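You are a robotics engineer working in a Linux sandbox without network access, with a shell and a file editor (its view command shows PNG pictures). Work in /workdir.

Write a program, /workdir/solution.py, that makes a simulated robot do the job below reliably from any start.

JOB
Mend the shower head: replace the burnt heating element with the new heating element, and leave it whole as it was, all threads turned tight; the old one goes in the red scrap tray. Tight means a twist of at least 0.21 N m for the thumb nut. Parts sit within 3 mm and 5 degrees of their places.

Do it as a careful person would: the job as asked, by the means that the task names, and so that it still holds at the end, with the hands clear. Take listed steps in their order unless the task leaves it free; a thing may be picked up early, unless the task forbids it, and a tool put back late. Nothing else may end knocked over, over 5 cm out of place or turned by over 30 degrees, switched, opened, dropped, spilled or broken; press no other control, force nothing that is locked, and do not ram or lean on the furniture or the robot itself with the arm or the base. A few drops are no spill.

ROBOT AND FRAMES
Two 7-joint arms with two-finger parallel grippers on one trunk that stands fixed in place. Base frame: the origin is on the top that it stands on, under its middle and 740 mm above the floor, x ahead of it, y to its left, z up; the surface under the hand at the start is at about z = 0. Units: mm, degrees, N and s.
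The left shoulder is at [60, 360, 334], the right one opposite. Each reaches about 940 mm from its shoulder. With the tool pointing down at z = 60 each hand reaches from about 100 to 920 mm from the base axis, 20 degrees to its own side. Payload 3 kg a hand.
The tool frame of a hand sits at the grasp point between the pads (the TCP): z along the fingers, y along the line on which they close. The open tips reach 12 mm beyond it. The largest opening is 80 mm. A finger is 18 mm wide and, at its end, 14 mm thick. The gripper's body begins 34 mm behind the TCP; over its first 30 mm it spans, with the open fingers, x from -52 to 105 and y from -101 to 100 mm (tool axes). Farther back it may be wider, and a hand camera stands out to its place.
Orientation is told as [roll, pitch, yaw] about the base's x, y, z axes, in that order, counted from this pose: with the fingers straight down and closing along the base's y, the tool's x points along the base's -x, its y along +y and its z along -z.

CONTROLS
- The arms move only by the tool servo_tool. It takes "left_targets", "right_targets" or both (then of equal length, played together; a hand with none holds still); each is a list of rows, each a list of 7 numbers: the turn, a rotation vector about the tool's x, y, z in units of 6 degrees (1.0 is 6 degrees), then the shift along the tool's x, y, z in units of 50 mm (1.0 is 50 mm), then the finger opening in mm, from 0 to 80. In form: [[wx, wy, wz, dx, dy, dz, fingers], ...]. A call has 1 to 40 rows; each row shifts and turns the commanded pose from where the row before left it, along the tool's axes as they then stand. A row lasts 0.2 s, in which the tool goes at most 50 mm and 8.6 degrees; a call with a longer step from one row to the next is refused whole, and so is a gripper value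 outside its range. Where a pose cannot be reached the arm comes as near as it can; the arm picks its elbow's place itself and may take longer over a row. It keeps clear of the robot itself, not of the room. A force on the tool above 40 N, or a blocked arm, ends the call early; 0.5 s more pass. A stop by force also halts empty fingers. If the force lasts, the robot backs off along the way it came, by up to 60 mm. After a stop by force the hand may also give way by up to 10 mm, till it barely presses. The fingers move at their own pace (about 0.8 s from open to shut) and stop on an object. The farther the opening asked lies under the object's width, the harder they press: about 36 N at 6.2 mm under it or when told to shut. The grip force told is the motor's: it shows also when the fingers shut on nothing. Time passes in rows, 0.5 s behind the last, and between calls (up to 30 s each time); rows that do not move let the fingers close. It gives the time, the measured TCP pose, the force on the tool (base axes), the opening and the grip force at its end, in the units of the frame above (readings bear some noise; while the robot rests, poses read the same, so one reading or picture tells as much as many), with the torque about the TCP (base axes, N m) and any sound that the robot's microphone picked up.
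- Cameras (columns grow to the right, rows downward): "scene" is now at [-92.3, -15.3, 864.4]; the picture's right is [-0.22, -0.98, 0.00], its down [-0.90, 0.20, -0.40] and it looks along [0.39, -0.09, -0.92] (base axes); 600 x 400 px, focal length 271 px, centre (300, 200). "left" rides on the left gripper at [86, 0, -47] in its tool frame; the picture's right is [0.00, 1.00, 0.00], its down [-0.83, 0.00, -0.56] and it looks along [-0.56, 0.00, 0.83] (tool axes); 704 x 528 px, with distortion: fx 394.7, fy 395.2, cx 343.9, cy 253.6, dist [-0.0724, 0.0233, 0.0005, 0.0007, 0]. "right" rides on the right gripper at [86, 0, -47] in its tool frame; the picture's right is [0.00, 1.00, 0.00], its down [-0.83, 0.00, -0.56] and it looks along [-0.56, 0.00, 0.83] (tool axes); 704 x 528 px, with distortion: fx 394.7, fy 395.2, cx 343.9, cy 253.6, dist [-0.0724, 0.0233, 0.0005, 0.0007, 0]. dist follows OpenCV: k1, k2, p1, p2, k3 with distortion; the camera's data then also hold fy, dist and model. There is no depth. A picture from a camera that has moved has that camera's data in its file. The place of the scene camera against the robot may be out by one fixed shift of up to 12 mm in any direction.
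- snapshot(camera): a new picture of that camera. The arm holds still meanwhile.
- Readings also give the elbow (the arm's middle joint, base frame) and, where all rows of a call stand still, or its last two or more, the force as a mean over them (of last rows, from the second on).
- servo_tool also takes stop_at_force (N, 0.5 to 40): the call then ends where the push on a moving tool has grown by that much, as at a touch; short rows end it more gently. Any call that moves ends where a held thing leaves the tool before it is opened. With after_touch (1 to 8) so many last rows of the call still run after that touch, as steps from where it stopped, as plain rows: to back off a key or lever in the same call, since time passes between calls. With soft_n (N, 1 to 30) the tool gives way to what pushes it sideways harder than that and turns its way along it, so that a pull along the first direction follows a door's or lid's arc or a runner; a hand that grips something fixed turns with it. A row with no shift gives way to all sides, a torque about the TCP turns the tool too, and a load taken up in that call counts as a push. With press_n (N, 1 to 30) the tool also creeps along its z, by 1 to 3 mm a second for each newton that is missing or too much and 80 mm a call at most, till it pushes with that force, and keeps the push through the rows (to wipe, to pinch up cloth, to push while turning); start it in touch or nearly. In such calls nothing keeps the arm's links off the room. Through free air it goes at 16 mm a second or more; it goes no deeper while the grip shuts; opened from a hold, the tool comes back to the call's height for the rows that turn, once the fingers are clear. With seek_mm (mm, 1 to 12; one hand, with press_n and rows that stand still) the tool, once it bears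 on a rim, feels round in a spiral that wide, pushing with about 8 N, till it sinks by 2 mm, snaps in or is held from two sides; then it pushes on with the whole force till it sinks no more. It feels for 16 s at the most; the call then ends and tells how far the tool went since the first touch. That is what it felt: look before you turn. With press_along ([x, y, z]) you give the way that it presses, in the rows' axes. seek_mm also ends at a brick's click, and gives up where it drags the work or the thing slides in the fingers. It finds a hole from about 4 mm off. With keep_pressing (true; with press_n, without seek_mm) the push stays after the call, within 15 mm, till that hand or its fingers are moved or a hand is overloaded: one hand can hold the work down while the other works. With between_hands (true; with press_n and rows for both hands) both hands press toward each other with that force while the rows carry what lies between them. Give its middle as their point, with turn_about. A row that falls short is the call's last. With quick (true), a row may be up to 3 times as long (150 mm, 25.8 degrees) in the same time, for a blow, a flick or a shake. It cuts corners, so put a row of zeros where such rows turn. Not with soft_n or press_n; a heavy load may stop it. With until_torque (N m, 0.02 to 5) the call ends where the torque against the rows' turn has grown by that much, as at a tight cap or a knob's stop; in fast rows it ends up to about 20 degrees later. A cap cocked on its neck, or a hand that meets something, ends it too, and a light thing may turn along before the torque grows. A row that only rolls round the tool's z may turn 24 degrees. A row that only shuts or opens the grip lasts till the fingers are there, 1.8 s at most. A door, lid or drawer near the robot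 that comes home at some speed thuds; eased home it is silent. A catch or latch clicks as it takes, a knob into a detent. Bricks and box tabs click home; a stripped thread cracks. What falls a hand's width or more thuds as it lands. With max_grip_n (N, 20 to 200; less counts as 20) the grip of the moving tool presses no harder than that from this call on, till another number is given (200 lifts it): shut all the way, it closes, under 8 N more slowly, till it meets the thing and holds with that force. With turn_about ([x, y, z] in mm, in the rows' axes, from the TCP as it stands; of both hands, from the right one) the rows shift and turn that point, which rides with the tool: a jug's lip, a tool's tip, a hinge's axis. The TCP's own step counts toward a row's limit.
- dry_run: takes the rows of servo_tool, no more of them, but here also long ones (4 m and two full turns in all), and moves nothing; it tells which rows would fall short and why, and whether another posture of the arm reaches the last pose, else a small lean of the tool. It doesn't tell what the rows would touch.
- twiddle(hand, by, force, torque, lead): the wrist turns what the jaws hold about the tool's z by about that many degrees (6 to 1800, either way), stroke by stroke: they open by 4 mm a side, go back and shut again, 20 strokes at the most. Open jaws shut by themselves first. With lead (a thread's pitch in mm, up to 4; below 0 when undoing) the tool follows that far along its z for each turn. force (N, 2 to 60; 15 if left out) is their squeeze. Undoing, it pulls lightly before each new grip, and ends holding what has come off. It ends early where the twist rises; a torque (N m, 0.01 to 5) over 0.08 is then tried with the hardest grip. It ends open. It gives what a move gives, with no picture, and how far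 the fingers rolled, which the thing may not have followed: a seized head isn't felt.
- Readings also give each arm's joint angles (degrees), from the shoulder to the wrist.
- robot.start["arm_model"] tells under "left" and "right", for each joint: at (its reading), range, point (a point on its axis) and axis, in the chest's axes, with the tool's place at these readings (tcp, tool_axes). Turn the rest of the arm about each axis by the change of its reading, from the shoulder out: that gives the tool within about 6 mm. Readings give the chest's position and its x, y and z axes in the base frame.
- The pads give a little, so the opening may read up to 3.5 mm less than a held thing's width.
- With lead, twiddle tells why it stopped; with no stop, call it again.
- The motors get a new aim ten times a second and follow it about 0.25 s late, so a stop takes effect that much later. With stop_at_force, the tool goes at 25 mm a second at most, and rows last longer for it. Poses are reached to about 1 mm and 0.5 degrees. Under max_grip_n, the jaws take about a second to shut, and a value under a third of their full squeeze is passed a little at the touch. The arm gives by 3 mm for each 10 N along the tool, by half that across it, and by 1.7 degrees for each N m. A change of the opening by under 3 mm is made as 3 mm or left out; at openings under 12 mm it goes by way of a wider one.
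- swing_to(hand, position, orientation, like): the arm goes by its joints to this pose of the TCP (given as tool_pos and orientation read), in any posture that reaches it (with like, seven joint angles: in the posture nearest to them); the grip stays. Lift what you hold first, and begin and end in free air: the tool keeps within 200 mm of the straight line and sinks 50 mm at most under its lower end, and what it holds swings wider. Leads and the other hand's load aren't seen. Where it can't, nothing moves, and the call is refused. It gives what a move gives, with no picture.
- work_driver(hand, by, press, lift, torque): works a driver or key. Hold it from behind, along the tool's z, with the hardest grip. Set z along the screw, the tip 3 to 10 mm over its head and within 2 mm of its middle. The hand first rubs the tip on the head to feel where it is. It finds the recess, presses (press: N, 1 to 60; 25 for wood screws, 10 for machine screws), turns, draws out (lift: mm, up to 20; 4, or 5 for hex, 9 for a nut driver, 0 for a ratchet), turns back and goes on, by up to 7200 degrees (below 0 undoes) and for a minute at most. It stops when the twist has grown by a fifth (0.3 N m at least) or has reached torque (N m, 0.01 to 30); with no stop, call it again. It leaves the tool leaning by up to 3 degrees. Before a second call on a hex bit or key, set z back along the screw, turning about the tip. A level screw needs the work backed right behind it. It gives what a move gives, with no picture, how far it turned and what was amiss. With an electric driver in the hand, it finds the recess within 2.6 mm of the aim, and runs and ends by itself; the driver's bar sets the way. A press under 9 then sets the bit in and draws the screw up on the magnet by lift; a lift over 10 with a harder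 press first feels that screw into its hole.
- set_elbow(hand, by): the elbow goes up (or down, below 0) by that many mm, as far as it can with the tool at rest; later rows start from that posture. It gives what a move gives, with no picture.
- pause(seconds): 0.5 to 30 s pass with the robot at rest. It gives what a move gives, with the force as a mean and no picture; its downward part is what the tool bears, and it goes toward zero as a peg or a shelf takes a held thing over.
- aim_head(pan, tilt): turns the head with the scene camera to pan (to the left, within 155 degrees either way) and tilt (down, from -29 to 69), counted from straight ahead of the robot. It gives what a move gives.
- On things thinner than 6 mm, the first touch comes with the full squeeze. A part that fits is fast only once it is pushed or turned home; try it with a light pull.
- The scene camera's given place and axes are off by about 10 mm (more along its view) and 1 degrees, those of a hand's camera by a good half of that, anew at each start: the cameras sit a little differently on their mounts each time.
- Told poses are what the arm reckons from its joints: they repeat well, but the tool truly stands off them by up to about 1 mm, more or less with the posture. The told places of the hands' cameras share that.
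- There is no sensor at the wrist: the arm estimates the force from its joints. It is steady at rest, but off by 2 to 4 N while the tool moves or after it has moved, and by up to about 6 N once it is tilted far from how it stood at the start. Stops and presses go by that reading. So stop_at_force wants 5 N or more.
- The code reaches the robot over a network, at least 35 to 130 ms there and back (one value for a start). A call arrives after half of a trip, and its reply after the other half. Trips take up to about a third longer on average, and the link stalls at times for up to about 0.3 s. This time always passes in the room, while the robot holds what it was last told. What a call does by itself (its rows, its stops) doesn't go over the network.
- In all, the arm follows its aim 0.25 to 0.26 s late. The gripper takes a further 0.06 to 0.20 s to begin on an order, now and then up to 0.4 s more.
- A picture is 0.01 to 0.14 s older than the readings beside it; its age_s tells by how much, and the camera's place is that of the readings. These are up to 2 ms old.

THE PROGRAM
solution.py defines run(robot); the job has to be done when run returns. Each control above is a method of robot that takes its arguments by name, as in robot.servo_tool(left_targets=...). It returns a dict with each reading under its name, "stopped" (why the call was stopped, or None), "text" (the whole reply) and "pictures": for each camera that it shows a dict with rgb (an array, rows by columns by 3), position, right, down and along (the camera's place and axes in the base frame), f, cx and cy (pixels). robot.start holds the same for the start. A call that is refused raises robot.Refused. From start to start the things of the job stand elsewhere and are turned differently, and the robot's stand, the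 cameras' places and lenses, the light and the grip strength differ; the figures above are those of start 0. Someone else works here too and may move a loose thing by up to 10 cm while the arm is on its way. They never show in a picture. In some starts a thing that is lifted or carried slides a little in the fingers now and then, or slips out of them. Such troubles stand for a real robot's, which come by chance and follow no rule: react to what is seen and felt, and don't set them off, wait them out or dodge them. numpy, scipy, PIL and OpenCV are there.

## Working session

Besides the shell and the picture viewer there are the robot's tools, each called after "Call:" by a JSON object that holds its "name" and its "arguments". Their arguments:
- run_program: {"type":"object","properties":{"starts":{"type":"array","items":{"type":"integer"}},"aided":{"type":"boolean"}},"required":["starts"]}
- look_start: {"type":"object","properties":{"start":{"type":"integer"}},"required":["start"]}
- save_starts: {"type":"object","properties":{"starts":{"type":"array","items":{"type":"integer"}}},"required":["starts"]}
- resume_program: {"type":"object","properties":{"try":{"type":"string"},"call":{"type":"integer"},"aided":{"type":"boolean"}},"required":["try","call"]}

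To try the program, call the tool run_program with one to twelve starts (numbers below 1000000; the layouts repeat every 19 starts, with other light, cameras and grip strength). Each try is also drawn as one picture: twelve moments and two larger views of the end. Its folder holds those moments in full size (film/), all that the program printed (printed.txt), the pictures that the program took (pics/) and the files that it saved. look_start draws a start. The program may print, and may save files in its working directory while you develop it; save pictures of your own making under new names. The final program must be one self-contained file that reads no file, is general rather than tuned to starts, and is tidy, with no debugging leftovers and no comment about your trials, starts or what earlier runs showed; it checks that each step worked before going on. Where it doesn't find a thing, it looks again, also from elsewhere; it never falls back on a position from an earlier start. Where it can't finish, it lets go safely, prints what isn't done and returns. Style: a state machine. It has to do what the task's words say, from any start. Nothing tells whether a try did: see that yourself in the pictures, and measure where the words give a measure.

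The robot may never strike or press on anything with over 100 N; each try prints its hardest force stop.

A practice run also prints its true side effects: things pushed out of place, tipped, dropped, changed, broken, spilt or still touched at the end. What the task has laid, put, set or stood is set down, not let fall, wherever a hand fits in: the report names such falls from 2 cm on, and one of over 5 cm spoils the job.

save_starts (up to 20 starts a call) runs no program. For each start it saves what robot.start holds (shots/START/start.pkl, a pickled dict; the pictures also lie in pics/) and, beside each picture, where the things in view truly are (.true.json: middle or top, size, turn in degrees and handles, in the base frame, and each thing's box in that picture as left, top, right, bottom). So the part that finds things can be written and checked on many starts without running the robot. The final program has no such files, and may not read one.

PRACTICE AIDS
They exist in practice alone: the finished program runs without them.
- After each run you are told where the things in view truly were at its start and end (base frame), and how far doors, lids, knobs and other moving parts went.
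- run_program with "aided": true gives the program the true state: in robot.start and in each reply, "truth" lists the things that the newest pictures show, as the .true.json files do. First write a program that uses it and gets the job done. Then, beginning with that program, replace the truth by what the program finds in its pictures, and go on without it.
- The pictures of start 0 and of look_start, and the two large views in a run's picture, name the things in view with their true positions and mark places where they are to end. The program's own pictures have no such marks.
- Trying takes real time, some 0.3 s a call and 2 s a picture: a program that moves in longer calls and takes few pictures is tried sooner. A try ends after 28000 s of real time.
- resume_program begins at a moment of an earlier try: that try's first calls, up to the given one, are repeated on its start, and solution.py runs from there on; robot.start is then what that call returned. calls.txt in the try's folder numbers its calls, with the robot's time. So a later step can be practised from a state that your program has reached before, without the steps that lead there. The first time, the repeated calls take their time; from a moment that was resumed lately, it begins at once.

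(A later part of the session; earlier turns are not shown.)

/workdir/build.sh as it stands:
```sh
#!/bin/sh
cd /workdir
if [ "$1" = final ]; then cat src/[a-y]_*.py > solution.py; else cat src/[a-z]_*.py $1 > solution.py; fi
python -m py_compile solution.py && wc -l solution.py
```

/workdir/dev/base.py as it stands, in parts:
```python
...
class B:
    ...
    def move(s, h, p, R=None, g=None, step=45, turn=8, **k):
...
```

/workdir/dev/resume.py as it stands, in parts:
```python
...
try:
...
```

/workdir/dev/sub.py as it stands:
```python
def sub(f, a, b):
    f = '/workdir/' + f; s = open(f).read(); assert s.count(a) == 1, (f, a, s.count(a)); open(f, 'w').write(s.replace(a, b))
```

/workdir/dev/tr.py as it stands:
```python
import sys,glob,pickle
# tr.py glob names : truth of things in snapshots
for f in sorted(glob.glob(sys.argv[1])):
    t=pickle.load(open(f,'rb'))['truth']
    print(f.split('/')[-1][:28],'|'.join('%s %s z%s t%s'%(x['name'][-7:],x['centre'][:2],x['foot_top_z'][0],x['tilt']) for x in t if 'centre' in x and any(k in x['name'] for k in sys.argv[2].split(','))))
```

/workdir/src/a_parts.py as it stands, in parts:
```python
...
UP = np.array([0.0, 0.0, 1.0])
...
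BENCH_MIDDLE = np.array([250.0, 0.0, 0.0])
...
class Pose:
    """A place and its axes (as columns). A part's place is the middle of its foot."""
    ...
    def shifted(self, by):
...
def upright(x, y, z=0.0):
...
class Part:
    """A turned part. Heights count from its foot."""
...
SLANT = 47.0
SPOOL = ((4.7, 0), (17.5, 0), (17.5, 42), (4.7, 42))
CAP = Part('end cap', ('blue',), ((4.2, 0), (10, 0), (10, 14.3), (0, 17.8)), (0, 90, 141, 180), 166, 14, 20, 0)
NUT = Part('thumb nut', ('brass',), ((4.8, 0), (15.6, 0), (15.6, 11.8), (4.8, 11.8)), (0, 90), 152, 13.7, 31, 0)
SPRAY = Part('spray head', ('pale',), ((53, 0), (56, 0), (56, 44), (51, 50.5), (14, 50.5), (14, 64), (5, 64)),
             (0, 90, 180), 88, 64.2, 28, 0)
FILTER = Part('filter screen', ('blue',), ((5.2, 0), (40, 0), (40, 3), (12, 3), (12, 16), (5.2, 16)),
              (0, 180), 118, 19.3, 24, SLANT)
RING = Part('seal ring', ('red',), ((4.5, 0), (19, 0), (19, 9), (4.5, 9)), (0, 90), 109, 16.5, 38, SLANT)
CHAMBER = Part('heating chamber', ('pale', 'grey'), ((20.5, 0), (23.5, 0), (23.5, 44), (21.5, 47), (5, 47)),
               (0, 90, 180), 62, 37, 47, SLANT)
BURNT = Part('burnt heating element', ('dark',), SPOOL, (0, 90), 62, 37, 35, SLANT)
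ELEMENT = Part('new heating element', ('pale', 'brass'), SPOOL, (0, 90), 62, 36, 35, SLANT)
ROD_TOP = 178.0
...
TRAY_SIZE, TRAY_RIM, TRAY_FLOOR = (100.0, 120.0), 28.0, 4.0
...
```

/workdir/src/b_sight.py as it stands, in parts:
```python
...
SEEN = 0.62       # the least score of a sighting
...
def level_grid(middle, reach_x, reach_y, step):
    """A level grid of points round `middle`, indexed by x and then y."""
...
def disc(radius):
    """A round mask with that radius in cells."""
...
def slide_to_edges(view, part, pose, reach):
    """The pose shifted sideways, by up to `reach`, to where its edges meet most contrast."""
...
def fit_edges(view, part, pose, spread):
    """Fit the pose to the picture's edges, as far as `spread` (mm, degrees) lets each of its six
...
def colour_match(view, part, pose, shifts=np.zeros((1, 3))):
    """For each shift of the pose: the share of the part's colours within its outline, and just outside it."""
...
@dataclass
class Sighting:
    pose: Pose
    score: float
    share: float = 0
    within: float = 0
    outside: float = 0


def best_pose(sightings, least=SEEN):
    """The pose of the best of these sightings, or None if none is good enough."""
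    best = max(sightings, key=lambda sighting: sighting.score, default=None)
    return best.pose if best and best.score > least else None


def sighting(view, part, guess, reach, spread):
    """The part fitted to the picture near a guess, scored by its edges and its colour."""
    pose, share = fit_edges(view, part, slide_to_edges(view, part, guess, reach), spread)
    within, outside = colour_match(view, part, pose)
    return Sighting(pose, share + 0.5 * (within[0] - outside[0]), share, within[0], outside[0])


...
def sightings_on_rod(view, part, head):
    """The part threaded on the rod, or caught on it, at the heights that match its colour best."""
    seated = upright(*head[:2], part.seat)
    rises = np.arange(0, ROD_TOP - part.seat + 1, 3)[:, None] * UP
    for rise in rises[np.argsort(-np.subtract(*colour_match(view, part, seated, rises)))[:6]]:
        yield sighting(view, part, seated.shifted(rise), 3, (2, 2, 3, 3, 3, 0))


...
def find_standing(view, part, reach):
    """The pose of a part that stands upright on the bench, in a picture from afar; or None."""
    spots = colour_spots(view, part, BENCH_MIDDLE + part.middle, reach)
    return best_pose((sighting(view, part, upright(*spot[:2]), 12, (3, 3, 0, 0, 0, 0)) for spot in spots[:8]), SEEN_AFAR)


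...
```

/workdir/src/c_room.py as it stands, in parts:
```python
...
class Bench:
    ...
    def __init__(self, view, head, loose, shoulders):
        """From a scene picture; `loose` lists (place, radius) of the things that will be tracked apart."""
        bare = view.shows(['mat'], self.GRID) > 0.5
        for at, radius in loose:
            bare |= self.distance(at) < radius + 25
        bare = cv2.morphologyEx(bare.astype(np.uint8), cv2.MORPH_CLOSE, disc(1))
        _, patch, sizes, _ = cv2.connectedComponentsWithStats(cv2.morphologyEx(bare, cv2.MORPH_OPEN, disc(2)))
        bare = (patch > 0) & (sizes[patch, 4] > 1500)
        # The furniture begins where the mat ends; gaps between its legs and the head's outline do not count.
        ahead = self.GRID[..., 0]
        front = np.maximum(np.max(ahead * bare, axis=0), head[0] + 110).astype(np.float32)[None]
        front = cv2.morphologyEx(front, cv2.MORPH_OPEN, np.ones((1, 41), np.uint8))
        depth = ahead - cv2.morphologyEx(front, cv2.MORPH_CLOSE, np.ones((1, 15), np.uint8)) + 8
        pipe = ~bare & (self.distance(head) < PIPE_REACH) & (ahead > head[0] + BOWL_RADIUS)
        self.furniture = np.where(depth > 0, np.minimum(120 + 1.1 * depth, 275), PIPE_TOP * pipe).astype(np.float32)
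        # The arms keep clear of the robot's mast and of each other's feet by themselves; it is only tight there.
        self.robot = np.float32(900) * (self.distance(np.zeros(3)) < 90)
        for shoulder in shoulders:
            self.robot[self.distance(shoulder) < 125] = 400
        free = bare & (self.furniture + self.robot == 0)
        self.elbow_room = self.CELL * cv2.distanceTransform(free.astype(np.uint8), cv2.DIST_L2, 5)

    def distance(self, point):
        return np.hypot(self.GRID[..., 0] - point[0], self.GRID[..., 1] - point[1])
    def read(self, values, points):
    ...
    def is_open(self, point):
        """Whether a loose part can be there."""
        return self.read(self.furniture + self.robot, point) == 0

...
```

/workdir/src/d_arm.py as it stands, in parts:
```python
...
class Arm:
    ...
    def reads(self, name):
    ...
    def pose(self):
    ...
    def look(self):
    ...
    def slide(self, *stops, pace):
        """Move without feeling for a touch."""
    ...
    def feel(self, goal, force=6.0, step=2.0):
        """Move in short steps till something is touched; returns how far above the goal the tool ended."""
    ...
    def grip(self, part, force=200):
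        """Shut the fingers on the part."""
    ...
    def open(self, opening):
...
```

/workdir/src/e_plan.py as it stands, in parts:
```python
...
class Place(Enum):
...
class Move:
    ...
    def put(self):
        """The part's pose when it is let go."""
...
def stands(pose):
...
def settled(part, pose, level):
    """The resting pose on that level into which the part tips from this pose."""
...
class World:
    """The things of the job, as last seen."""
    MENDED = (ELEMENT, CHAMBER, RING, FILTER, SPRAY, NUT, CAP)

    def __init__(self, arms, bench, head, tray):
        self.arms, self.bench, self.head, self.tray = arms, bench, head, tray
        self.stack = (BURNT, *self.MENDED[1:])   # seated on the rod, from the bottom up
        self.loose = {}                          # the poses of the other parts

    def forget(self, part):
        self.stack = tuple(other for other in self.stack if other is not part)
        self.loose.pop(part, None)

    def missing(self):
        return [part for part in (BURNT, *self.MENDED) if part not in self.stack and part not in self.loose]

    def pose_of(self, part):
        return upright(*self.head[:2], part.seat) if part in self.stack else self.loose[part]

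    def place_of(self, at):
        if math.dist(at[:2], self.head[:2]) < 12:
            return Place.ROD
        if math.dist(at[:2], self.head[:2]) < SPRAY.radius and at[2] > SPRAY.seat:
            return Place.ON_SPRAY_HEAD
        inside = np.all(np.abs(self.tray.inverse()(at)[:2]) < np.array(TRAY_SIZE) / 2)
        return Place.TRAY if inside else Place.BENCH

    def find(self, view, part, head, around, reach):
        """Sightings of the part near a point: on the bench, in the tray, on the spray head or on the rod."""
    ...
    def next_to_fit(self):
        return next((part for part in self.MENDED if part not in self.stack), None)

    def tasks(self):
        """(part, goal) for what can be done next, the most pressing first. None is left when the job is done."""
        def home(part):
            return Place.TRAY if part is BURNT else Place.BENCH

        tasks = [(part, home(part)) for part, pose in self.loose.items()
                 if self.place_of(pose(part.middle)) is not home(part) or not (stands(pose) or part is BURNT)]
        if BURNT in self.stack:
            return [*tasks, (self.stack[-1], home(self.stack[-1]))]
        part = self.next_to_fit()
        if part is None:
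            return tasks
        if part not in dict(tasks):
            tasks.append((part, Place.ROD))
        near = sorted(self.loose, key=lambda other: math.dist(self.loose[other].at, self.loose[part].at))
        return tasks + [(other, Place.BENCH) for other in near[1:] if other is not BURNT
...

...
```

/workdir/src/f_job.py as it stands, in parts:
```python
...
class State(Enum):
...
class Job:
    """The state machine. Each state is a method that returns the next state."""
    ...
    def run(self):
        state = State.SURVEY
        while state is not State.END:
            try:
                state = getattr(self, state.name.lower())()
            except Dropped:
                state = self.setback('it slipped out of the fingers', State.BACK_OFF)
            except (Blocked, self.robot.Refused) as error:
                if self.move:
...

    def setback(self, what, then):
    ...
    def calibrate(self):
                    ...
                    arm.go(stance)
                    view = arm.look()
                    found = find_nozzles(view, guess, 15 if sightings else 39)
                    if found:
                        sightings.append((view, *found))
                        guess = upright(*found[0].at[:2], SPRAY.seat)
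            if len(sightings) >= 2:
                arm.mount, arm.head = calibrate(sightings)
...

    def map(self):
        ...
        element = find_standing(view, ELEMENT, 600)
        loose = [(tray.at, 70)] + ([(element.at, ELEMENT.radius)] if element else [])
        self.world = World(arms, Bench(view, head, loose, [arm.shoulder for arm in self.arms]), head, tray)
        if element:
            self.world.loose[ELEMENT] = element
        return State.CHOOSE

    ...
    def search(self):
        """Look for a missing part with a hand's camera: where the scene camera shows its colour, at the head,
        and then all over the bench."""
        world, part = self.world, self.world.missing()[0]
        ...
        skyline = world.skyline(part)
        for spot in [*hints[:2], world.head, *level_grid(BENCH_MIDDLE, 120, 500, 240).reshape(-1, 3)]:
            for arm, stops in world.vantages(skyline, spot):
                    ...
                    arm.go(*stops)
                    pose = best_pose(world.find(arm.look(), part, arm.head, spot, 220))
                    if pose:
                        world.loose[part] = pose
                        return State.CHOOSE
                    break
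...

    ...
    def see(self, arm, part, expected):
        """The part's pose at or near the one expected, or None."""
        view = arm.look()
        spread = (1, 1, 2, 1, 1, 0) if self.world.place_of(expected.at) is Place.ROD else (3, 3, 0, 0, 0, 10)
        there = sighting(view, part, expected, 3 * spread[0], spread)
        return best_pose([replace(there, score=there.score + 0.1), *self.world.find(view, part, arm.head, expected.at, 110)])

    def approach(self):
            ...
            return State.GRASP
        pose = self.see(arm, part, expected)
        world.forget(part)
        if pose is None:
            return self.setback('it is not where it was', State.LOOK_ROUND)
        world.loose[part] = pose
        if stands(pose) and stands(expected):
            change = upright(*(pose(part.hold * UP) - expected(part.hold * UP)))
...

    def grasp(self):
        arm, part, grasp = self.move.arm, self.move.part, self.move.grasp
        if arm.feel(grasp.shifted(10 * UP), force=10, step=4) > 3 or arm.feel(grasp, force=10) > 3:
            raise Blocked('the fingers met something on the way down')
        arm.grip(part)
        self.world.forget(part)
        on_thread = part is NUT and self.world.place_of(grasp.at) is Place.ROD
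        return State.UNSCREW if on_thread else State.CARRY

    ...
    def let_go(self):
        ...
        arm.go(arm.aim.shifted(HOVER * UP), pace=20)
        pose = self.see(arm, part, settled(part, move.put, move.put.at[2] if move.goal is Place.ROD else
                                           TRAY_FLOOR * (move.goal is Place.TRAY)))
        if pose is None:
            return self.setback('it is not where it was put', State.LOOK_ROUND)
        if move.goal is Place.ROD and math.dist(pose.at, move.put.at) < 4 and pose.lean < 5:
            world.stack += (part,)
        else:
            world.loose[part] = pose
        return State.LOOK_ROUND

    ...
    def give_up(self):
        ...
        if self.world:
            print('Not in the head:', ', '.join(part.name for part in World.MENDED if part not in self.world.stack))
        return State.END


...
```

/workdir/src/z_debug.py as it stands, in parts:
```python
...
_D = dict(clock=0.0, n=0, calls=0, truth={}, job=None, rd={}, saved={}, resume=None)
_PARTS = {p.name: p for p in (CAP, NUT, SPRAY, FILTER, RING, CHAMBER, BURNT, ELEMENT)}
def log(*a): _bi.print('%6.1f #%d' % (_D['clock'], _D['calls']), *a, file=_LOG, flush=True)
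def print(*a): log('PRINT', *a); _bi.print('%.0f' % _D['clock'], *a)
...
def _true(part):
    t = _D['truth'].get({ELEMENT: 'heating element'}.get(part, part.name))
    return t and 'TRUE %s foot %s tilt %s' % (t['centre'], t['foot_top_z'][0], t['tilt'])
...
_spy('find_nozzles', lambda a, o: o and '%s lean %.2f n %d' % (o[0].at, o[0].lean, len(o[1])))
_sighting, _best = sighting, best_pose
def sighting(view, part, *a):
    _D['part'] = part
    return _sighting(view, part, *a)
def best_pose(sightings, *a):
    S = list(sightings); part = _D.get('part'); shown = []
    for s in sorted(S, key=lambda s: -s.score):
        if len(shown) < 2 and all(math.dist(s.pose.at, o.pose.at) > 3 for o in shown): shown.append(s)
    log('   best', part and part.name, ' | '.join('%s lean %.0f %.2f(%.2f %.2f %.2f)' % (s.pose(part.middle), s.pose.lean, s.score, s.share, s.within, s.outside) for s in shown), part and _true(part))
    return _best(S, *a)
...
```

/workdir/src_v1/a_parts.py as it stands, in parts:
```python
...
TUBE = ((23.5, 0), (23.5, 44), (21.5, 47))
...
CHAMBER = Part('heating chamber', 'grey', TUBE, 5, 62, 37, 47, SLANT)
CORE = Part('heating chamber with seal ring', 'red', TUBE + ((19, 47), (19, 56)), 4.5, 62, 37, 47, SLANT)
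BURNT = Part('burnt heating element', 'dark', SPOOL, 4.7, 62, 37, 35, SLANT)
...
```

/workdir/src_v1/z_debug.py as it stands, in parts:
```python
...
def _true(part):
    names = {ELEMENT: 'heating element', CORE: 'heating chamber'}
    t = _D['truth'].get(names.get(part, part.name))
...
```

Call:
{"name": "resume_program", "arguments": {"try": "033_start5", "call": 194, "aided": true}}

```text
start 5: the program ran to its end; ended at 362 s after 24 calls; force stops 0; side effects: du seal is still touched; picture: runs/039_start5/film.png
truly, at the start (base frame, mm): heating element middle [302.0, 185.0, 21.0], turned -169.0 degrees; spray head middle [220.0, 40.0, 120.0], turned -90.0 degrees; thumb nut middle [220.0, 40.0, 158.0], turned -90.0 degrees; end cap middle [220.0, 40.0, 175.0], turned -90.0 degrees; scrap top [270.0, -260.0, 4.0], turned -90.0 degrees; putty tin middle [590.0, -480.0, 146.0], turned -90.0 degrees; shower leaflet middle [537.0, 51.0, 133.0], turned -92.0 degrees; washer tin middle [590.0, 500.0, 159.0], turned -90.0 degrees
truly, at the end (base frame, mm): heating element middle [302.0, 185.0, 21.0], turned -169.0 degrees; heating chamber middle [220.0, 39.0, 92.0], turned -86.0 degrees; seal ring middle [220.0, 41.0, 120.0], turned -86.0 degrees; filter screen middle [250.0, 321.0, 8.0], turned 157.0 degrees; spray head middle [410.0, -420.0, 32.0], turned -168.0 degrees; thumb nut middle [209.0, -139.0, 6.0], turned -36.0 degrees; end cap middle [310.0, -140.0, 9.0], turned -75.0 degrees; burnt heating element middle [220.0, 40.0, 83.0], turned -90.0 degrees; scrap top [270.0, -260.0, 4.0], turned -90.0 degrees; shower leaflet middle [537.0, 51.0, 133.0], turned -92.0 degrees; red scrap tray middle [270.0, -260.0, 14.0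], turned -90.0 degrees
338 before [219.7  40.1 127.5] 55.0 [-0.9 -0.1  0.6] TRUE [219.0, 40.0, 114.0] foot 109.0 tilt 0 TRUE [219.0, 40.0, 86.0] foot 62.0 tilt 0 []
340 grip [220.   39.7 127.3] 34.6 [-0.9  1.   0.6] TRUE [219.0, 41.0, 114.0] foot 109.0 tilt 0 TRUE [219.0, 41.0, 86.0] foot 62.0 tilt 0 []
342 lift [220.1  39.6 136.7] 34.6 [ 0.1 -0.8 -1.5] TRUE [219.0, 41.0, 123.0] foot 119.0 tilt 0 TRUE [219.0, 41.0, 95.0] foot 71.0 tilt 0 []
344 press 0 [220.2  39.5 127.4] 34.6 [-1.2 -1.7  1.5] TRUE [220.0, 41.0, 114.0] foot 109.0 tilt 0 TRUE [219.0, 41.0, 86.0] foot 62.0 tilt 0 []
345 up [220.2  39.7 134.3] 34.6 [-2.4 -0.6 -1. ] TRUE [220.0, 41.0, 121.0] foot 116.0 tilt 0 TRUE [219.0, 41.0, 93.0] foot 69.0 tilt 1 []
349 press 6 [220.5  39.7 126.9] 34.6 [-1.8  0.5  0.2] TRUE [220.0, 41.0, 113.0] foot 109.0 tilt 0 TRUE [220.0, 40.0, 85.0] foot 62.0 tilt 0 []
350 up [220.1  39.6 134. ] 34.6 [ 1.5 -2.  -3.9] TRUE [219.0, 41.0, 121.0] foot 116.0 tilt 0 TRUE [219.0, 39.0, 93.0] foot 69.0 tilt 0 []
354 press 14 [220.1  39.7 127.1] 34.6 [-1.1 -2.7  2.3] TRUE [220.0, 41.0, 114.0] foot 109.0 tilt 1 TRUE [219.0, 39.0, 86.0] foot 62.0 tilt 0 []
356 up [220.1  39.5 133.4] 34.6 [ 2.3 -5.6 -5.4] TRUE [219.0, 41.0, 120.0] foot 115.0 tilt 0 TRUE [219.0, 39.0, 92.0] foot 68.0 tilt 0 []
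361 press 25 [219.9  39.6 127. ] 34.6 [ 0.6 -3.1  0.6] TRUE [219.0, 41.0, 114.0] foot 109.0 tilt 0 TRUE [220.0, 39.0, 86.0] foot 62.0 tilt 0 []
362 up [220.6  39.9 133.1] 34.6 [ 2.1 -9.  -7. ] TRUE [220.0, 41.0, 120.0] foot 115.0 tilt 0 TRUE [220.0, 39.0, 92.0] foot 68.0 tilt 0 []
```

```bash
cd /workdir; cat > /tmp/p.py <<'EOF'
def _carry(self):
    arm = self.move.arm; _D['job'] = self
    def show(t): arm.look(); print(t, arm.pose.at, arm.gap, arm.reads('wrist_force'), _true(RING), _true(CHAMBER), [l for l in arm.reply['text'].splitlines() if 'heard' in l])
    base = Pose(np.array([220.0, 40.2, 126.7]), arm.aim.axes)
    arm.slide(base.shifted(10 * UP), pace=4); show('lift')
    for dz in (0.3, -1, -2.5, -4, -6, -9):
        arm.slide(base.shifted(dz * UP), pace=1); arm.slide(arm.aim, pace=1)
        show('press %.1f' % dz)
        arm.slide(base.shifted(8 * UP), pace=4); show('up')
    return State.END
Job.carry = _carry
EOF
dev/resume.py 033 5 197 /tmp/p.py; python dev/tr.py 'runs/032_start*/my*.pkl' chamber,ring | grep -v "z62.0 t0|al ring" | awk 'NF>1' | cut -c30- | uniq | head -20
```

```text
1552 solution.py
resume at ('carry', 197)
chamber [220.0, 40.0] z62.0 t0
```

Call:
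{"name": "resume_program", "arguments": {"try": "033_start5", "call": 197, "aided": true}}

```text
start 5: the program ran to its end; ended at 379 s after 32 calls; force stops 0; side effects: du seal is still touched; picture: runs/040_start5/film.png
truly, at the start (base frame, mm): heating element middle [302.0, 185.0, 21.0], turned -169.0 degrees; spray head middle [220.0, 40.0, 120.0], turned -90.0 degrees; thumb nut middle [220.0, 40.0, 158.0], turned -90.0 degrees; end cap middle [220.0, 40.0, 175.0], turned -90.0 degrees; scrap top [270.0, -260.0, 4.0], turned -90.0 degrees; putty tin middle [590.0, -480.0, 146.0], turned -90.0 degrees; shower leaflet middle [537.0, 51.0, 133.0], turned -92.0 degrees; washer tin middle [590.0, 500.0, 159.0], turned -90.0 degrees
truly, at the end (base frame, mm): heating element middle [302.0, 185.0, 21.0], turned -169.0 degrees; heating chamber middle [220.0, 39.0, 86.0], turned -86.0 degrees; seal ring middle [220.0, 39.0, 121.0], turned -84.0 degrees; filter screen middle [250.0, 321.0, 8.0], turned 157.0 degrees; spray head middle [410.0, -420.0, 32.0], turned -168.0 degrees; thumb nut middle [209.0, -139.0, 6.0], turned -36.0 degrees; end cap middle [310.0, -140.0, 9.0], turned -75.0 degrees; scrap top [270.0, -260.0, 4.0], turned -90.0 degrees; shower leaflet middle [537.0, 51.0, 133.0], turned -92.0 degrees; red scrap tray middle [270.0, -260.0, 14.0], turned -90.0 degrees
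342 lift [219.6  39.6 137.2] 34.2 [-0.2  4.4 -1.8] TRUE [220.0, 39.0, 124.0] foot 119.0 tilt 0 TRUE [220.0, 40.0, 86.0] foot 62.0 tilt 0 []
346 press 0.3 [219.5  39.6 128.3] 34.2 [-2.9  0.5  0.1] TRUE [220.0, 39.0, 115.0] foot 111.0 tilt 0 TRUE [220.0, 40.0, 86.0] foot 62.0 tilt 0 []
348 up [219.7  39.6 136. ] 34.2 [-1.7  1.9  0.3] TRUE [220.0, 39.0, 123.0] foot 118.0 tilt 0 TRUE [220.0, 40.0, 86.0] foot 62.0 tilt 0 []
352 press -1.0 [219.7  39.7 126.8] 34.2 [-1.2  0.5  0.7] TRUE [220.0, 39.0, 113.0] foot 109.0 tilt 0 TRUE [220.0, 40.0, 85.0] foot 62.0 tilt 0 []
353 up [219.6  39.6 134.7] 34.2 [-2.2  1.4 -1. ] TRUE [220.0, 39.0, 121.0] foot 117.0 tilt 0 TRUE [220.0, 40.0, 86.0] foot 62.0 tilt 0 []
357 press -2.5 [219.4  39.7 126.5] 34.2 [-1.5  2.5  7.6] TRUE [220.0, 39.0, 113.0] foot 109.0 tilt 0 TRUE [220.0, 40.0, 85.0] foot 62.0 tilt 0 []
359 up [219.5  39.8 134.5] 34.2 [-2.6 -0.2 -2.7] TRUE [220.0, 40.0, 121.0] foot 117.0 tilt 0 TRUE [220.0, 40.0, 86.0] foot 62.0 tilt 0 []
363 press -4.0 [219.6  39.8 126.6] 34.2 [-3.9  7.4 16.1] TRUE [220.0, 39.0, 113.0] foot 109.0 tilt 0 TRUE [220.0, 39.0, 85.0] foot 62.0 tilt 0 []
365 up [219.8  39.8 134.5] 34.2 [-2.5 -0.9 -0.1] TRUE [220.0, 39.0, 121.0] foot 117.0 tilt 0 TRUE [220.0, 39.0, 86.0] foot 62.0 tilt 0 []
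370 press -6.0 [220.1  39.4 126.5] 34.2 [-4.3  9.5 21.5] TRUE [220.0, 39.0, 113.0] foot 109.0 tilt 0 TRUE [220.0, 39.0, 85.0] foot 62.0 tilt 0 []
372 up [219.8  39.7 134. ] 34.2 [ 0.4  3.8 -2.3] TRUE [220.0, 39.0, 121.0] foot 116.0 tilt 0 TRUE [220.0, 39.0, 86.0] foot 62.0 tilt 0 []
377 press -9.0 [220.   39.6 126.4] 34.2 [-5.6 10.7 31.9] TRUE [220.0, 39.0, 113.0] foot 109.0 tilt 0 TRUE [220.0, 39.0, 85.0] foot 62.0 tilt 0 []
379 up [219.8  39.5 134. ] 34.2 [-1.7  2.7 -3.5] TRUE [220.0, 39.0, 121.0] foot 116.0 tilt 0 TRUE [220.0, 39.0, 86.0] foot 62.0 tilt 0 []
```

```bash
cd /workdir; python - <<'EOF'
exec(open('dev/sub.py').read())
A,B,C,D,E,F=['src/'+n+'.py' for n in ('a_parts','b_sight','c_room','d_arm','e_plan','f_job')]
sub(A,'''CHAMBER = Part('heating chamber', ('pale', 'grey'), ((20.5, 0), (23.5, 0), (23.5, 44), (21.5, 47), (5, 47)),
               (0, 90, 180), 62, 37, 47, SLANT)
''','''CHAMBER = Part('heating chamber', ('pale', 'grey'), (*TUBE, (5, 47)), (0, 90, 180), 62, 37, 47, SLANT)
CORE = Part('heating chamber with its seal ring', ('red', 'pale', 'grey'), (*TUBE, (19, 47), (19, 56), (4.5, 56)),
            (0, 90, 180), 62, 37, 47, SLANT)   # the ring clings to the chamber, so the two are moved as one
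''')
sub(A,'''SPOOL = (''','''TUBE = ((20.5, 0), (23.5, 0), (23.5, 44), (21.5, 47))
SPOOL = (''')
sub(B,'''class Sighting:
    pose: Pose
''','''class Sighting:
    part: Part
    pose: Pose
''')
sub(B,'''def best_pose(sightings, least=SEEN):
    """The pose of the best of these sightings, or None if none is good enough."""
    best = max(sightings, key=lambda sighting: sighting.score, default=None)
    return best.pose if best and best.score > least else None


def sighting(view, part, guess, reach, spread):
    """The part fitted to the picture near a guess, scored by its edges and its colour."""
    pose, share = fit_edges(view, part, slide_to_edges(view, part, guess, reach), spread)
    within, outside = colour_match(view, part, pose)
    return Sighting(pose, share + 0.5 * (within[0] - outside[0]), share, within[0], outside[0])
''','''def best_of(sightings, least=SEEN):
    """The best of these sightings, or None if none is good enough."""
    best = max(sightings, key=lambda sighting: sighting.score, default=None)
    return best if best and best.score > least else None


def sighting(view, part, guess, reach, spread, stands_out=True):
    """The part fitted to the picture near a guess, scored by its edges and its colour."""
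    pose, share = fit_edges(view, part, slide_to_edges(view, part, guess, reach), spread)
    within, outside = colour_match(view, part, pose)
    return Sighting(part, pose, share + 0.5 * (within[0] - outside[0] * stands_out), share, within[0], outside[0])
''')
sub(B,'''    """The part threaded on the rod, or caught on it, at the heights that match its colour best."""
    seated = upright(*head[:2], part.seat)
    rises = np.arange(0, ROD_TOP - part.seat + 1, 3)[:, None] * UP
    for rise in rises[np.argsort(-np.subtract(*colour_match(view, part, seated, rises)))[:6]]:
        yield sighting(view, part, seated.shifted(rise), 3, (2, 2, 3, 3, 3, 0))
''','''    """The part on the rod: at its seat, and at the heights that match its colour best."""
    seated = upright(*head[:2], part.seat)
    yield sighting(view, part, seated, 3, (1, 1, 2, 1, 1, 0), stands_out=False)   # the bowl behind it is pale, too
    rises = np.arange(3, ROD_TOP - part.seat + 1, 3)[:, None] * UP
    for rise in rises[np.argsort(-np.subtract(*colour_match(view, part, seated, rises)))[:6]]:
        yield sighting(view, part, seated.shifted(rise), 3, (2, 2, 3, 3, 3, 0))
''')
sub(B,'''    """The pose of a part that stands upright on the bench, in a picture from afar; or None."""''','''    """A sighting of a part that stands upright on the bench, in a picture from afar; or None."""''')
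sub(B,'return best_pose((sighting','return best_of((sighting')
sub(C,'''        self.elbow_room = self.CELL * cv2.distanceTransform(free.astype(np.uint8), cv2.DIST_L2, 5)
''','''        self.elbow_room = self.CELL * cv2.distanceTransform(free.astype(np.uint8), cv2.DIST_L2, 5)
        self.open = (cv2.dilate(free.astype(np.uint8), disc(8)) > 0) & (self.furniture + self.robot == 0)
''')
sub(C,'''        return self.read(self.furniture + self.robot, point) == 0''','''        return self.read(self.open, point)''')
sub(E,'''    MENDED = (ELEMENT, CHAMBER, RING, FILTER, SPRAY, NUT, CAP)

    def __init__(self, arms, bench, head, tray):
        self.arms, self.bench, self.head, self.tray = arms, bench, head, tray
        self.stack = (BURNT, *self.MENDED[1:])   # seated on the rod, from the bottom up
        self.loose = {}                          # the poses of the other parts

    def forget(self, part):
        self.stack = tuple(other for other in self.stack if other is not part)
        self.loose.pop(part, None)

    def missing(self):
        return [part for part in (BURNT, *self.MENDED) if part not in self.stack and part not in self.loose]
''','''
    def __init__(self, arms, bench, head, tray):
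        self.arms, self.bench, self.head, self.tray = arms, bench, head, tray
        self.mended = (ELEMENT, CORE, FILTER, SPRAY, NUT, CAP)   # what belongs on the rod, from the bottom up
        self.stack = (BURNT, *self.mended[1:])                   # what is seated on it
        self.loose = {}                                          # the poses of the other parts
        self.trail = {}                                          # where each part was last seen or held

    def note(self, seen):
        """Take in the sighting of a loose part."""
        if seen.part is CHAMBER and CORE in self.mended:
            self.mended = (ELEMENT, CHAMBER, RING, *self.mended[2:])
        self.loose[seen.part] = seen.pose
        self.trail[seen.part] = seen.pose(seen.part.middle)

    def forget(self, part):
        self.stack = tuple(other for other in self.stack if other is not part)
        self.loose.pop(part, None)

    def missing(self):
        return [part for part in (BURNT, *self.mended) if part not in self.stack and part not in self.loose]
''')
sub(E,'for part in self.MENDED if part not in self.stack), None)','for part in self.mended if part not in self.stack), None)')
sub(E,'''        tasks = [(part, home(part)) for part, pose in self.loose.items()
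                 if self.place_of(pose(part.middle)) is not home(part) or not (stands(pose) or part is BURNT)]
        if BURNT in self.stack:''','''        places = {part: self.place_of(pose(part.middle)) for part, pose in self.loose.items()}
        on_head = [(part, home(part)) for part in places if places[part] in (Place.ROD, Place.ON_SPRAY_HEAD)]
        if on_head:
            return on_head
        tasks = [(part, home(part)) for part, pose in self.loose.items()
                 if places[part] is not home(part) or not (stands(pose) or part is BURNT)]
        if BURNT in self.stack:''')
sub(F,'''            except Dropped:
                state =''','''            except Dropped:
                self.world.trail[self.move.part] = self.move.arm.pose.at
                state =''')
sub(F,'''[(element.at, ELEMENT.radius)] if element''','''[(element.pose.at, ELEMENT.radius)] if element''')
sub(F,'''            self.world.loose[ELEMENT] = element''','''            self.world.note(element)''')
sub(F,'''        """Look for a missing part with a hand's camera: where the scene camera shows its colour, at the head,
        and then all over the bench."""''','''        """Look for a missing part with a hand's camera: where it last was, where the scene camera shows its
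        colour, at the head, and then all over the bench."""''')
sub(F,'''        for spot in [*hints[:2], world.head, *level_grid(BENCH_MIDDLE, 120, 500, 240).reshape(-1, 3)]:''','''        sweep = level_grid(BENCH_MIDDLE, 120, 480, 240).reshape(-1, 3)
        for spot in [world.trail.get(part, world.head), *hints[:2], world.head, *sweep]:''')
sub(F,'''                    pose = best_pose(world.find(arm.look(), part, arm.head, spot, 220))
                    if pose:
                        world.loose[part] = pose
                        return State.CHOOSE''','''                    view = arm.look()
                    seen = best_of(seen for form in ((CORE, CHAMBER) if part is CORE else (part,))
                                   for seen in world.find(view, form, arm.head, spot, 220))
                    if seen:
                        world.note(seen)
                        return State.CHOOSE''')
sub(F,'''        """The part's pose at or near the one expected, or None."""
        view = arm.look()
        spread = (1, 1, 2, 1, 1, 0) if self.world.place_of(expected.at) is Place.ROD else (3, 3, 0, 0, 0, 10)
        there = sighting(view, part, expected, 3 * spread[0], spread)
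        return best_pose([replace(there, score=there.score + 0.1), *self.world.find(view, part, arm.head, expected.at, 110)])
''','''        """A sighting of the part at or near the pose expected, or None."""
        view = arm.look()
        there = sighting(view, part, expected, 9, (3, 3, 0, 0, 0, 10))
        return best_of([there, *self.world.find(view, part, arm.head, expected.at, 110)])
''')
sub(F,'''        pose = self.see(arm, part, expected)
        world.forget(part)
        if pose is None:
            return self.setback('it is not where it was', State.LOOK_ROUND)
        world.loose[part] = pose
''','''        seen = self.see(arm, part, expected)
        if seen is None:
            world.forget(part)
            return self.setback('it is not where it was', State.LOOK_ROUND)
        world.note(seen)
        pose = seen.pose
''')
sub(F,'''        if arm.feel(grasp.shifted(10 * UP), force=10''','''        self.world.forget(part)
        if arm.feel(grasp.shifted(10 * UP), force=10''')
sub(F,'''        arm.grip(part)
        self.world.forget(part)
''','''        arm.grip(part)
''')
sub(F,'''        pose = self.see(arm, part, settled(part, move.put, move.put.at[2] if move.goal is Place.ROD else
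                                           TRAY_FLOOR * (move.goal is Place.TRAY)))
        if pose is None:
            return self.setback('it is not where it was put', State.LOOK_ROUND)
        if move.goal is Place.ROD and math.dist(pose.at, move.put.at) < 4 and pose.lean < 5:
            world.stack += (part,)
        else:
            world.loose[part] = pose
''','''        world.trail[part] = move.put.at
        level = {Place.ROD: part.seat, Place.TRAY: TRAY_FLOOR}.get(move.goal, 0)
        seen = self.see(arm, part, settled(part, move.put, level))
        if seen is None:
            return self.setback('it is not where it was put', State.LOOK_ROUND)
        if move.goal is Place.ROD and math.dist(seen.pose.at, move.put.at) < 4 and seen.pose.lean < 5:
            world.stack += (part,)
        else:
            world.note(seen)
''')
sub(F,"for part in World.MENDED if","for part in self.world.mended if")
Z='src/z_debug.py'
sub(Z,"CHAMBER, BURNT, ELEMENT)}","CHAMBER, CORE, BURNT, ELEMENT)}")
sub(Z,"{ELEMENT: 'heating element'}","{ELEMENT: 'heating element', CORE: 'heating chamber'}")
sub(Z,'''_sighting, _best = sighting, best_pose
def sighting(view, part, *a):
    _D['part'] = part
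    return _sighting(view, part, *a)
def best_pose(sightings, *a):
    S = list(sightings); part = _D.get('part'); shown = []''','''_best = best_of
def best_of(sightings, *a):
    S = list(sightings); part = S and max(S, key=lambda s: s.score).part; shown = []''')
sub(Z,"part and part.name, ' | '","part and part.name[-12:], ' | '")
sub(Z,"s.pose(part.middle), s.pose.lean","s.pose(s.part.middle), s.pose.lean")
EOF
sed -i 's/heating chamber with seal ring/heating chamber with its seal ring/' dev/lg; ./build.sh; python dev/t5.py 2 6 11
```

```text
1559 solution.py
2|Rca 372|Lnu 285|Rhe 215|Rsc 330|Lri 193|Rel 400|Lel 501|Lri 187|Rsc 330|Rhe 212|Lnu 282|Lca 495|3.8
6|Lca 326|Lnu 330|Lhe 393|Rsc 191|Rri 167|Rel 294|Lel 366|Rri 167|Rsc 191|Lhe 393|Lnu 246|Lca 323|2.9
11|Rca 275|Rnu 164|Rhe 635|Lsc 344|Lri 186|Lel 323|Rel 313|Lri 183|Lsc 344|Rhe 635|Rnu 164|Rca 275|3.3
```

Call:
{"name": "run_program", "arguments": {"starts": [2,6,11,4], "aided": true}}

```text
start 2: the program ran to its end; ended at 775 s after 416 calls; force stops 0; side effects: none; picture: runs/041_start2/film.png
truly, at the start (base frame, mm): heating element middle [328.0, 359.0, 21.0], turned -144.0 degrees; spray head middle [220.0, 40.0, 120.0], turned -90.0 degrees; thumb nut middle [220.0, 40.0, 158.0], turned -90.0 degrees; end cap middle [220.0, 40.0, 175.0], turned -90.0 degrees; scrap top [270.0, -260.0, 4.0], turned -90.0 degrees; washer tin middle [590.0, 500.0, 159.0], turned -90.0 degrees; shower leaflet middle [501.0, 31.0, 133.0], turned -88.0 degrees; grease tin middle [590.0, 630.0, 139.0], turned -90.0 degrees; putty tin middle [590.0, -480.0, 146.0], turned -90.0 degrees
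truly, at the end (base frame, mm): spray head middle [220.0, 40.0, 120.0], turned 90.0 degrees; thumb nut middle [220.0, 40.0, 158.0], turned 49.0 degrees; end cap middle [220.0, 40.0, 175.0], turned -79.0 degrees; burnt heating element middle [270.0, -257.0, 25.0], turned -89.0 degrees; scrap top [270.0, -260.0, 4.0], turned -90.0 degrees
775 The shower head is mended, and the burnt element lies in the scrap tray.

start 6: the program ran to its end; ended at 755 s after 381 calls; force stops 0; side effects: none; picture: runs/041_start6/film.png
truly, at the start (base frame, mm): heating element middle [250.0, -211.0, 21.0], turned -38.0 degrees; spray head middle [270.0, -110.0, 120.0], turned -90.0 degrees; thumb nut middle [270.0, -110.0, 158.0], turned -90.0 degrees; end cap middle [270.0, -110.0, 175.0], turned -90.0 degrees; scrap top [320.0, -410.0, 4.0], turned -90.0 degrees; shower leaflet middle [585.0, -109.0, 133.0], turned -83.0 degrees; putty tin middle [640.0, -630.0, 146.0], turned -90.0 degrees
truly, at the end (base frame, mm): spray head middle [270.0, -111.0, 120.0], turned -90.0 degrees; thumb nut middle [270.0, -110.0, 158.0], turned 49.0 degrees; end cap middle [270.0, -110.0, 175.0], turned 156.0 degrees; burnt heating element middle [312.0, -402.0, 25.0], turned -150.0 degrees; scrap top [320.0, -410.0, 4.0], turned -90.0 degrees
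755 The shower head is mended, and the burnt element lies in the scrap tray.

start 11: the program ran to its end; ended at 421 s after 286 calls; force stops 0; side effects: none; picture: runs/041_start11/film.png
truly, at the start (base frame, mm): heating element middle [84.0, 156.0, 21.0], turned -111.0 degrees; spray head middle [220.0, 140.0, 120.0], turned -90.0 degrees; thumb nut middle [220.0, 140.0, 158.0], turned -90.0 degrees; end cap middle [220.0, 140.0, 175.0], turned -90.0 degrees; scrap top [270.0, -160.0, 4.0], turned -90.0 degrees; washer tin middle [590.0, 600.0, 159.0], turned -90.0 degrees; grease tin middle [590.0, 730.0, 139.0], turned -90.0 degrees; shower leaflet middle [501.0, 130.0, 133.0], turned -97.0 degrees; putty tin middle [590.0, -380.0, 146.0], turned -90.0 degrees
truly, at the end (base frame, mm): heating element middle [84.0, 156.0, 21.0], turned -111.0 degrees; heating chamber middle [149.0, -20.0, 24.0], turned -106.0 degrees; seal ring middle [150.0, -20.0, 52.0], turned -106.0 degrees; filter screen middle [310.0, 417.0, 8.0], turned 9.0 degrees; spray head middle [388.0, -300.0, 32.0], turned -147.0 degrees; thumb nut middle [251.0, -17.0, 6.0], turned 38.0 degrees; end cap middle [250.0, 321.0, 9.0], turned -12.0 degrees; burnt heating element middle [258.0, -158.0, 25.0], turned -80.0 degrees; scrap top [270.0, -160.0, 4.0], turned -90.0 degrees; putty tin middle [590.0, -380.0, 146.0], turned -90.0 degrees
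411 no hand can get at the new heating element
411 Given up: no hand can get at the new heating element.
411 Not in the head: new heating element, heating chamber with its seal ring, filter screen, spray head, thumb nut, end cap

start 4: the program ran to its end; ended at 859 s after 574 calls; force stops 0; side effects: none; picture: runs/041_start4/film.png
truly, at the start (base frame, mm): heating element middle [170.0, 170.0, 21.0], turned 4.0 degrees; spray head middle [270.0, 40.0, 120.0], turned -90.0 degrees; thumb nut middle [270.0, 40.0, 158.0], turned -90.0 degrees; end cap middle [270.0, 40.0, 175.0], turned -90.0 degrees; scrap top [320.0, -260.0, 4.0], turned -90.0 degrees; putty tin middle [640.0, -480.0, 146.0], turned -90.0 degrees; washer tin middle [640.0, 500.0, 159.0], turned -90.0 degrees; shower leaflet middle [596.0, 24.0, 133.0], turned -79.0 degrees; red scrap tray middle [320.0, -260.0, 14.0], turned -90.0 degrees
truly, at the end (base frame, mm): spray head middle [270.0, 40.0, 120.0], turned -95.0 degrees; thumb nut middle [270.0, 40.0, 158.0], turned 91.0 degrees; end cap middle [270.0, 40.0, 175.0], turned -90.0 degrees; burnt heating element middle [313.0, -263.0, 25.0], turned -127.0 degrees; scrap top [320.0, -260.0, 4.0], turned -90.0 degrees
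386 new heating element: the fingers met something on the way down
451 new heating element: the fingers met something on the way down
859 The shower head is mended, and the burnt element lies in the scrap tray.
```

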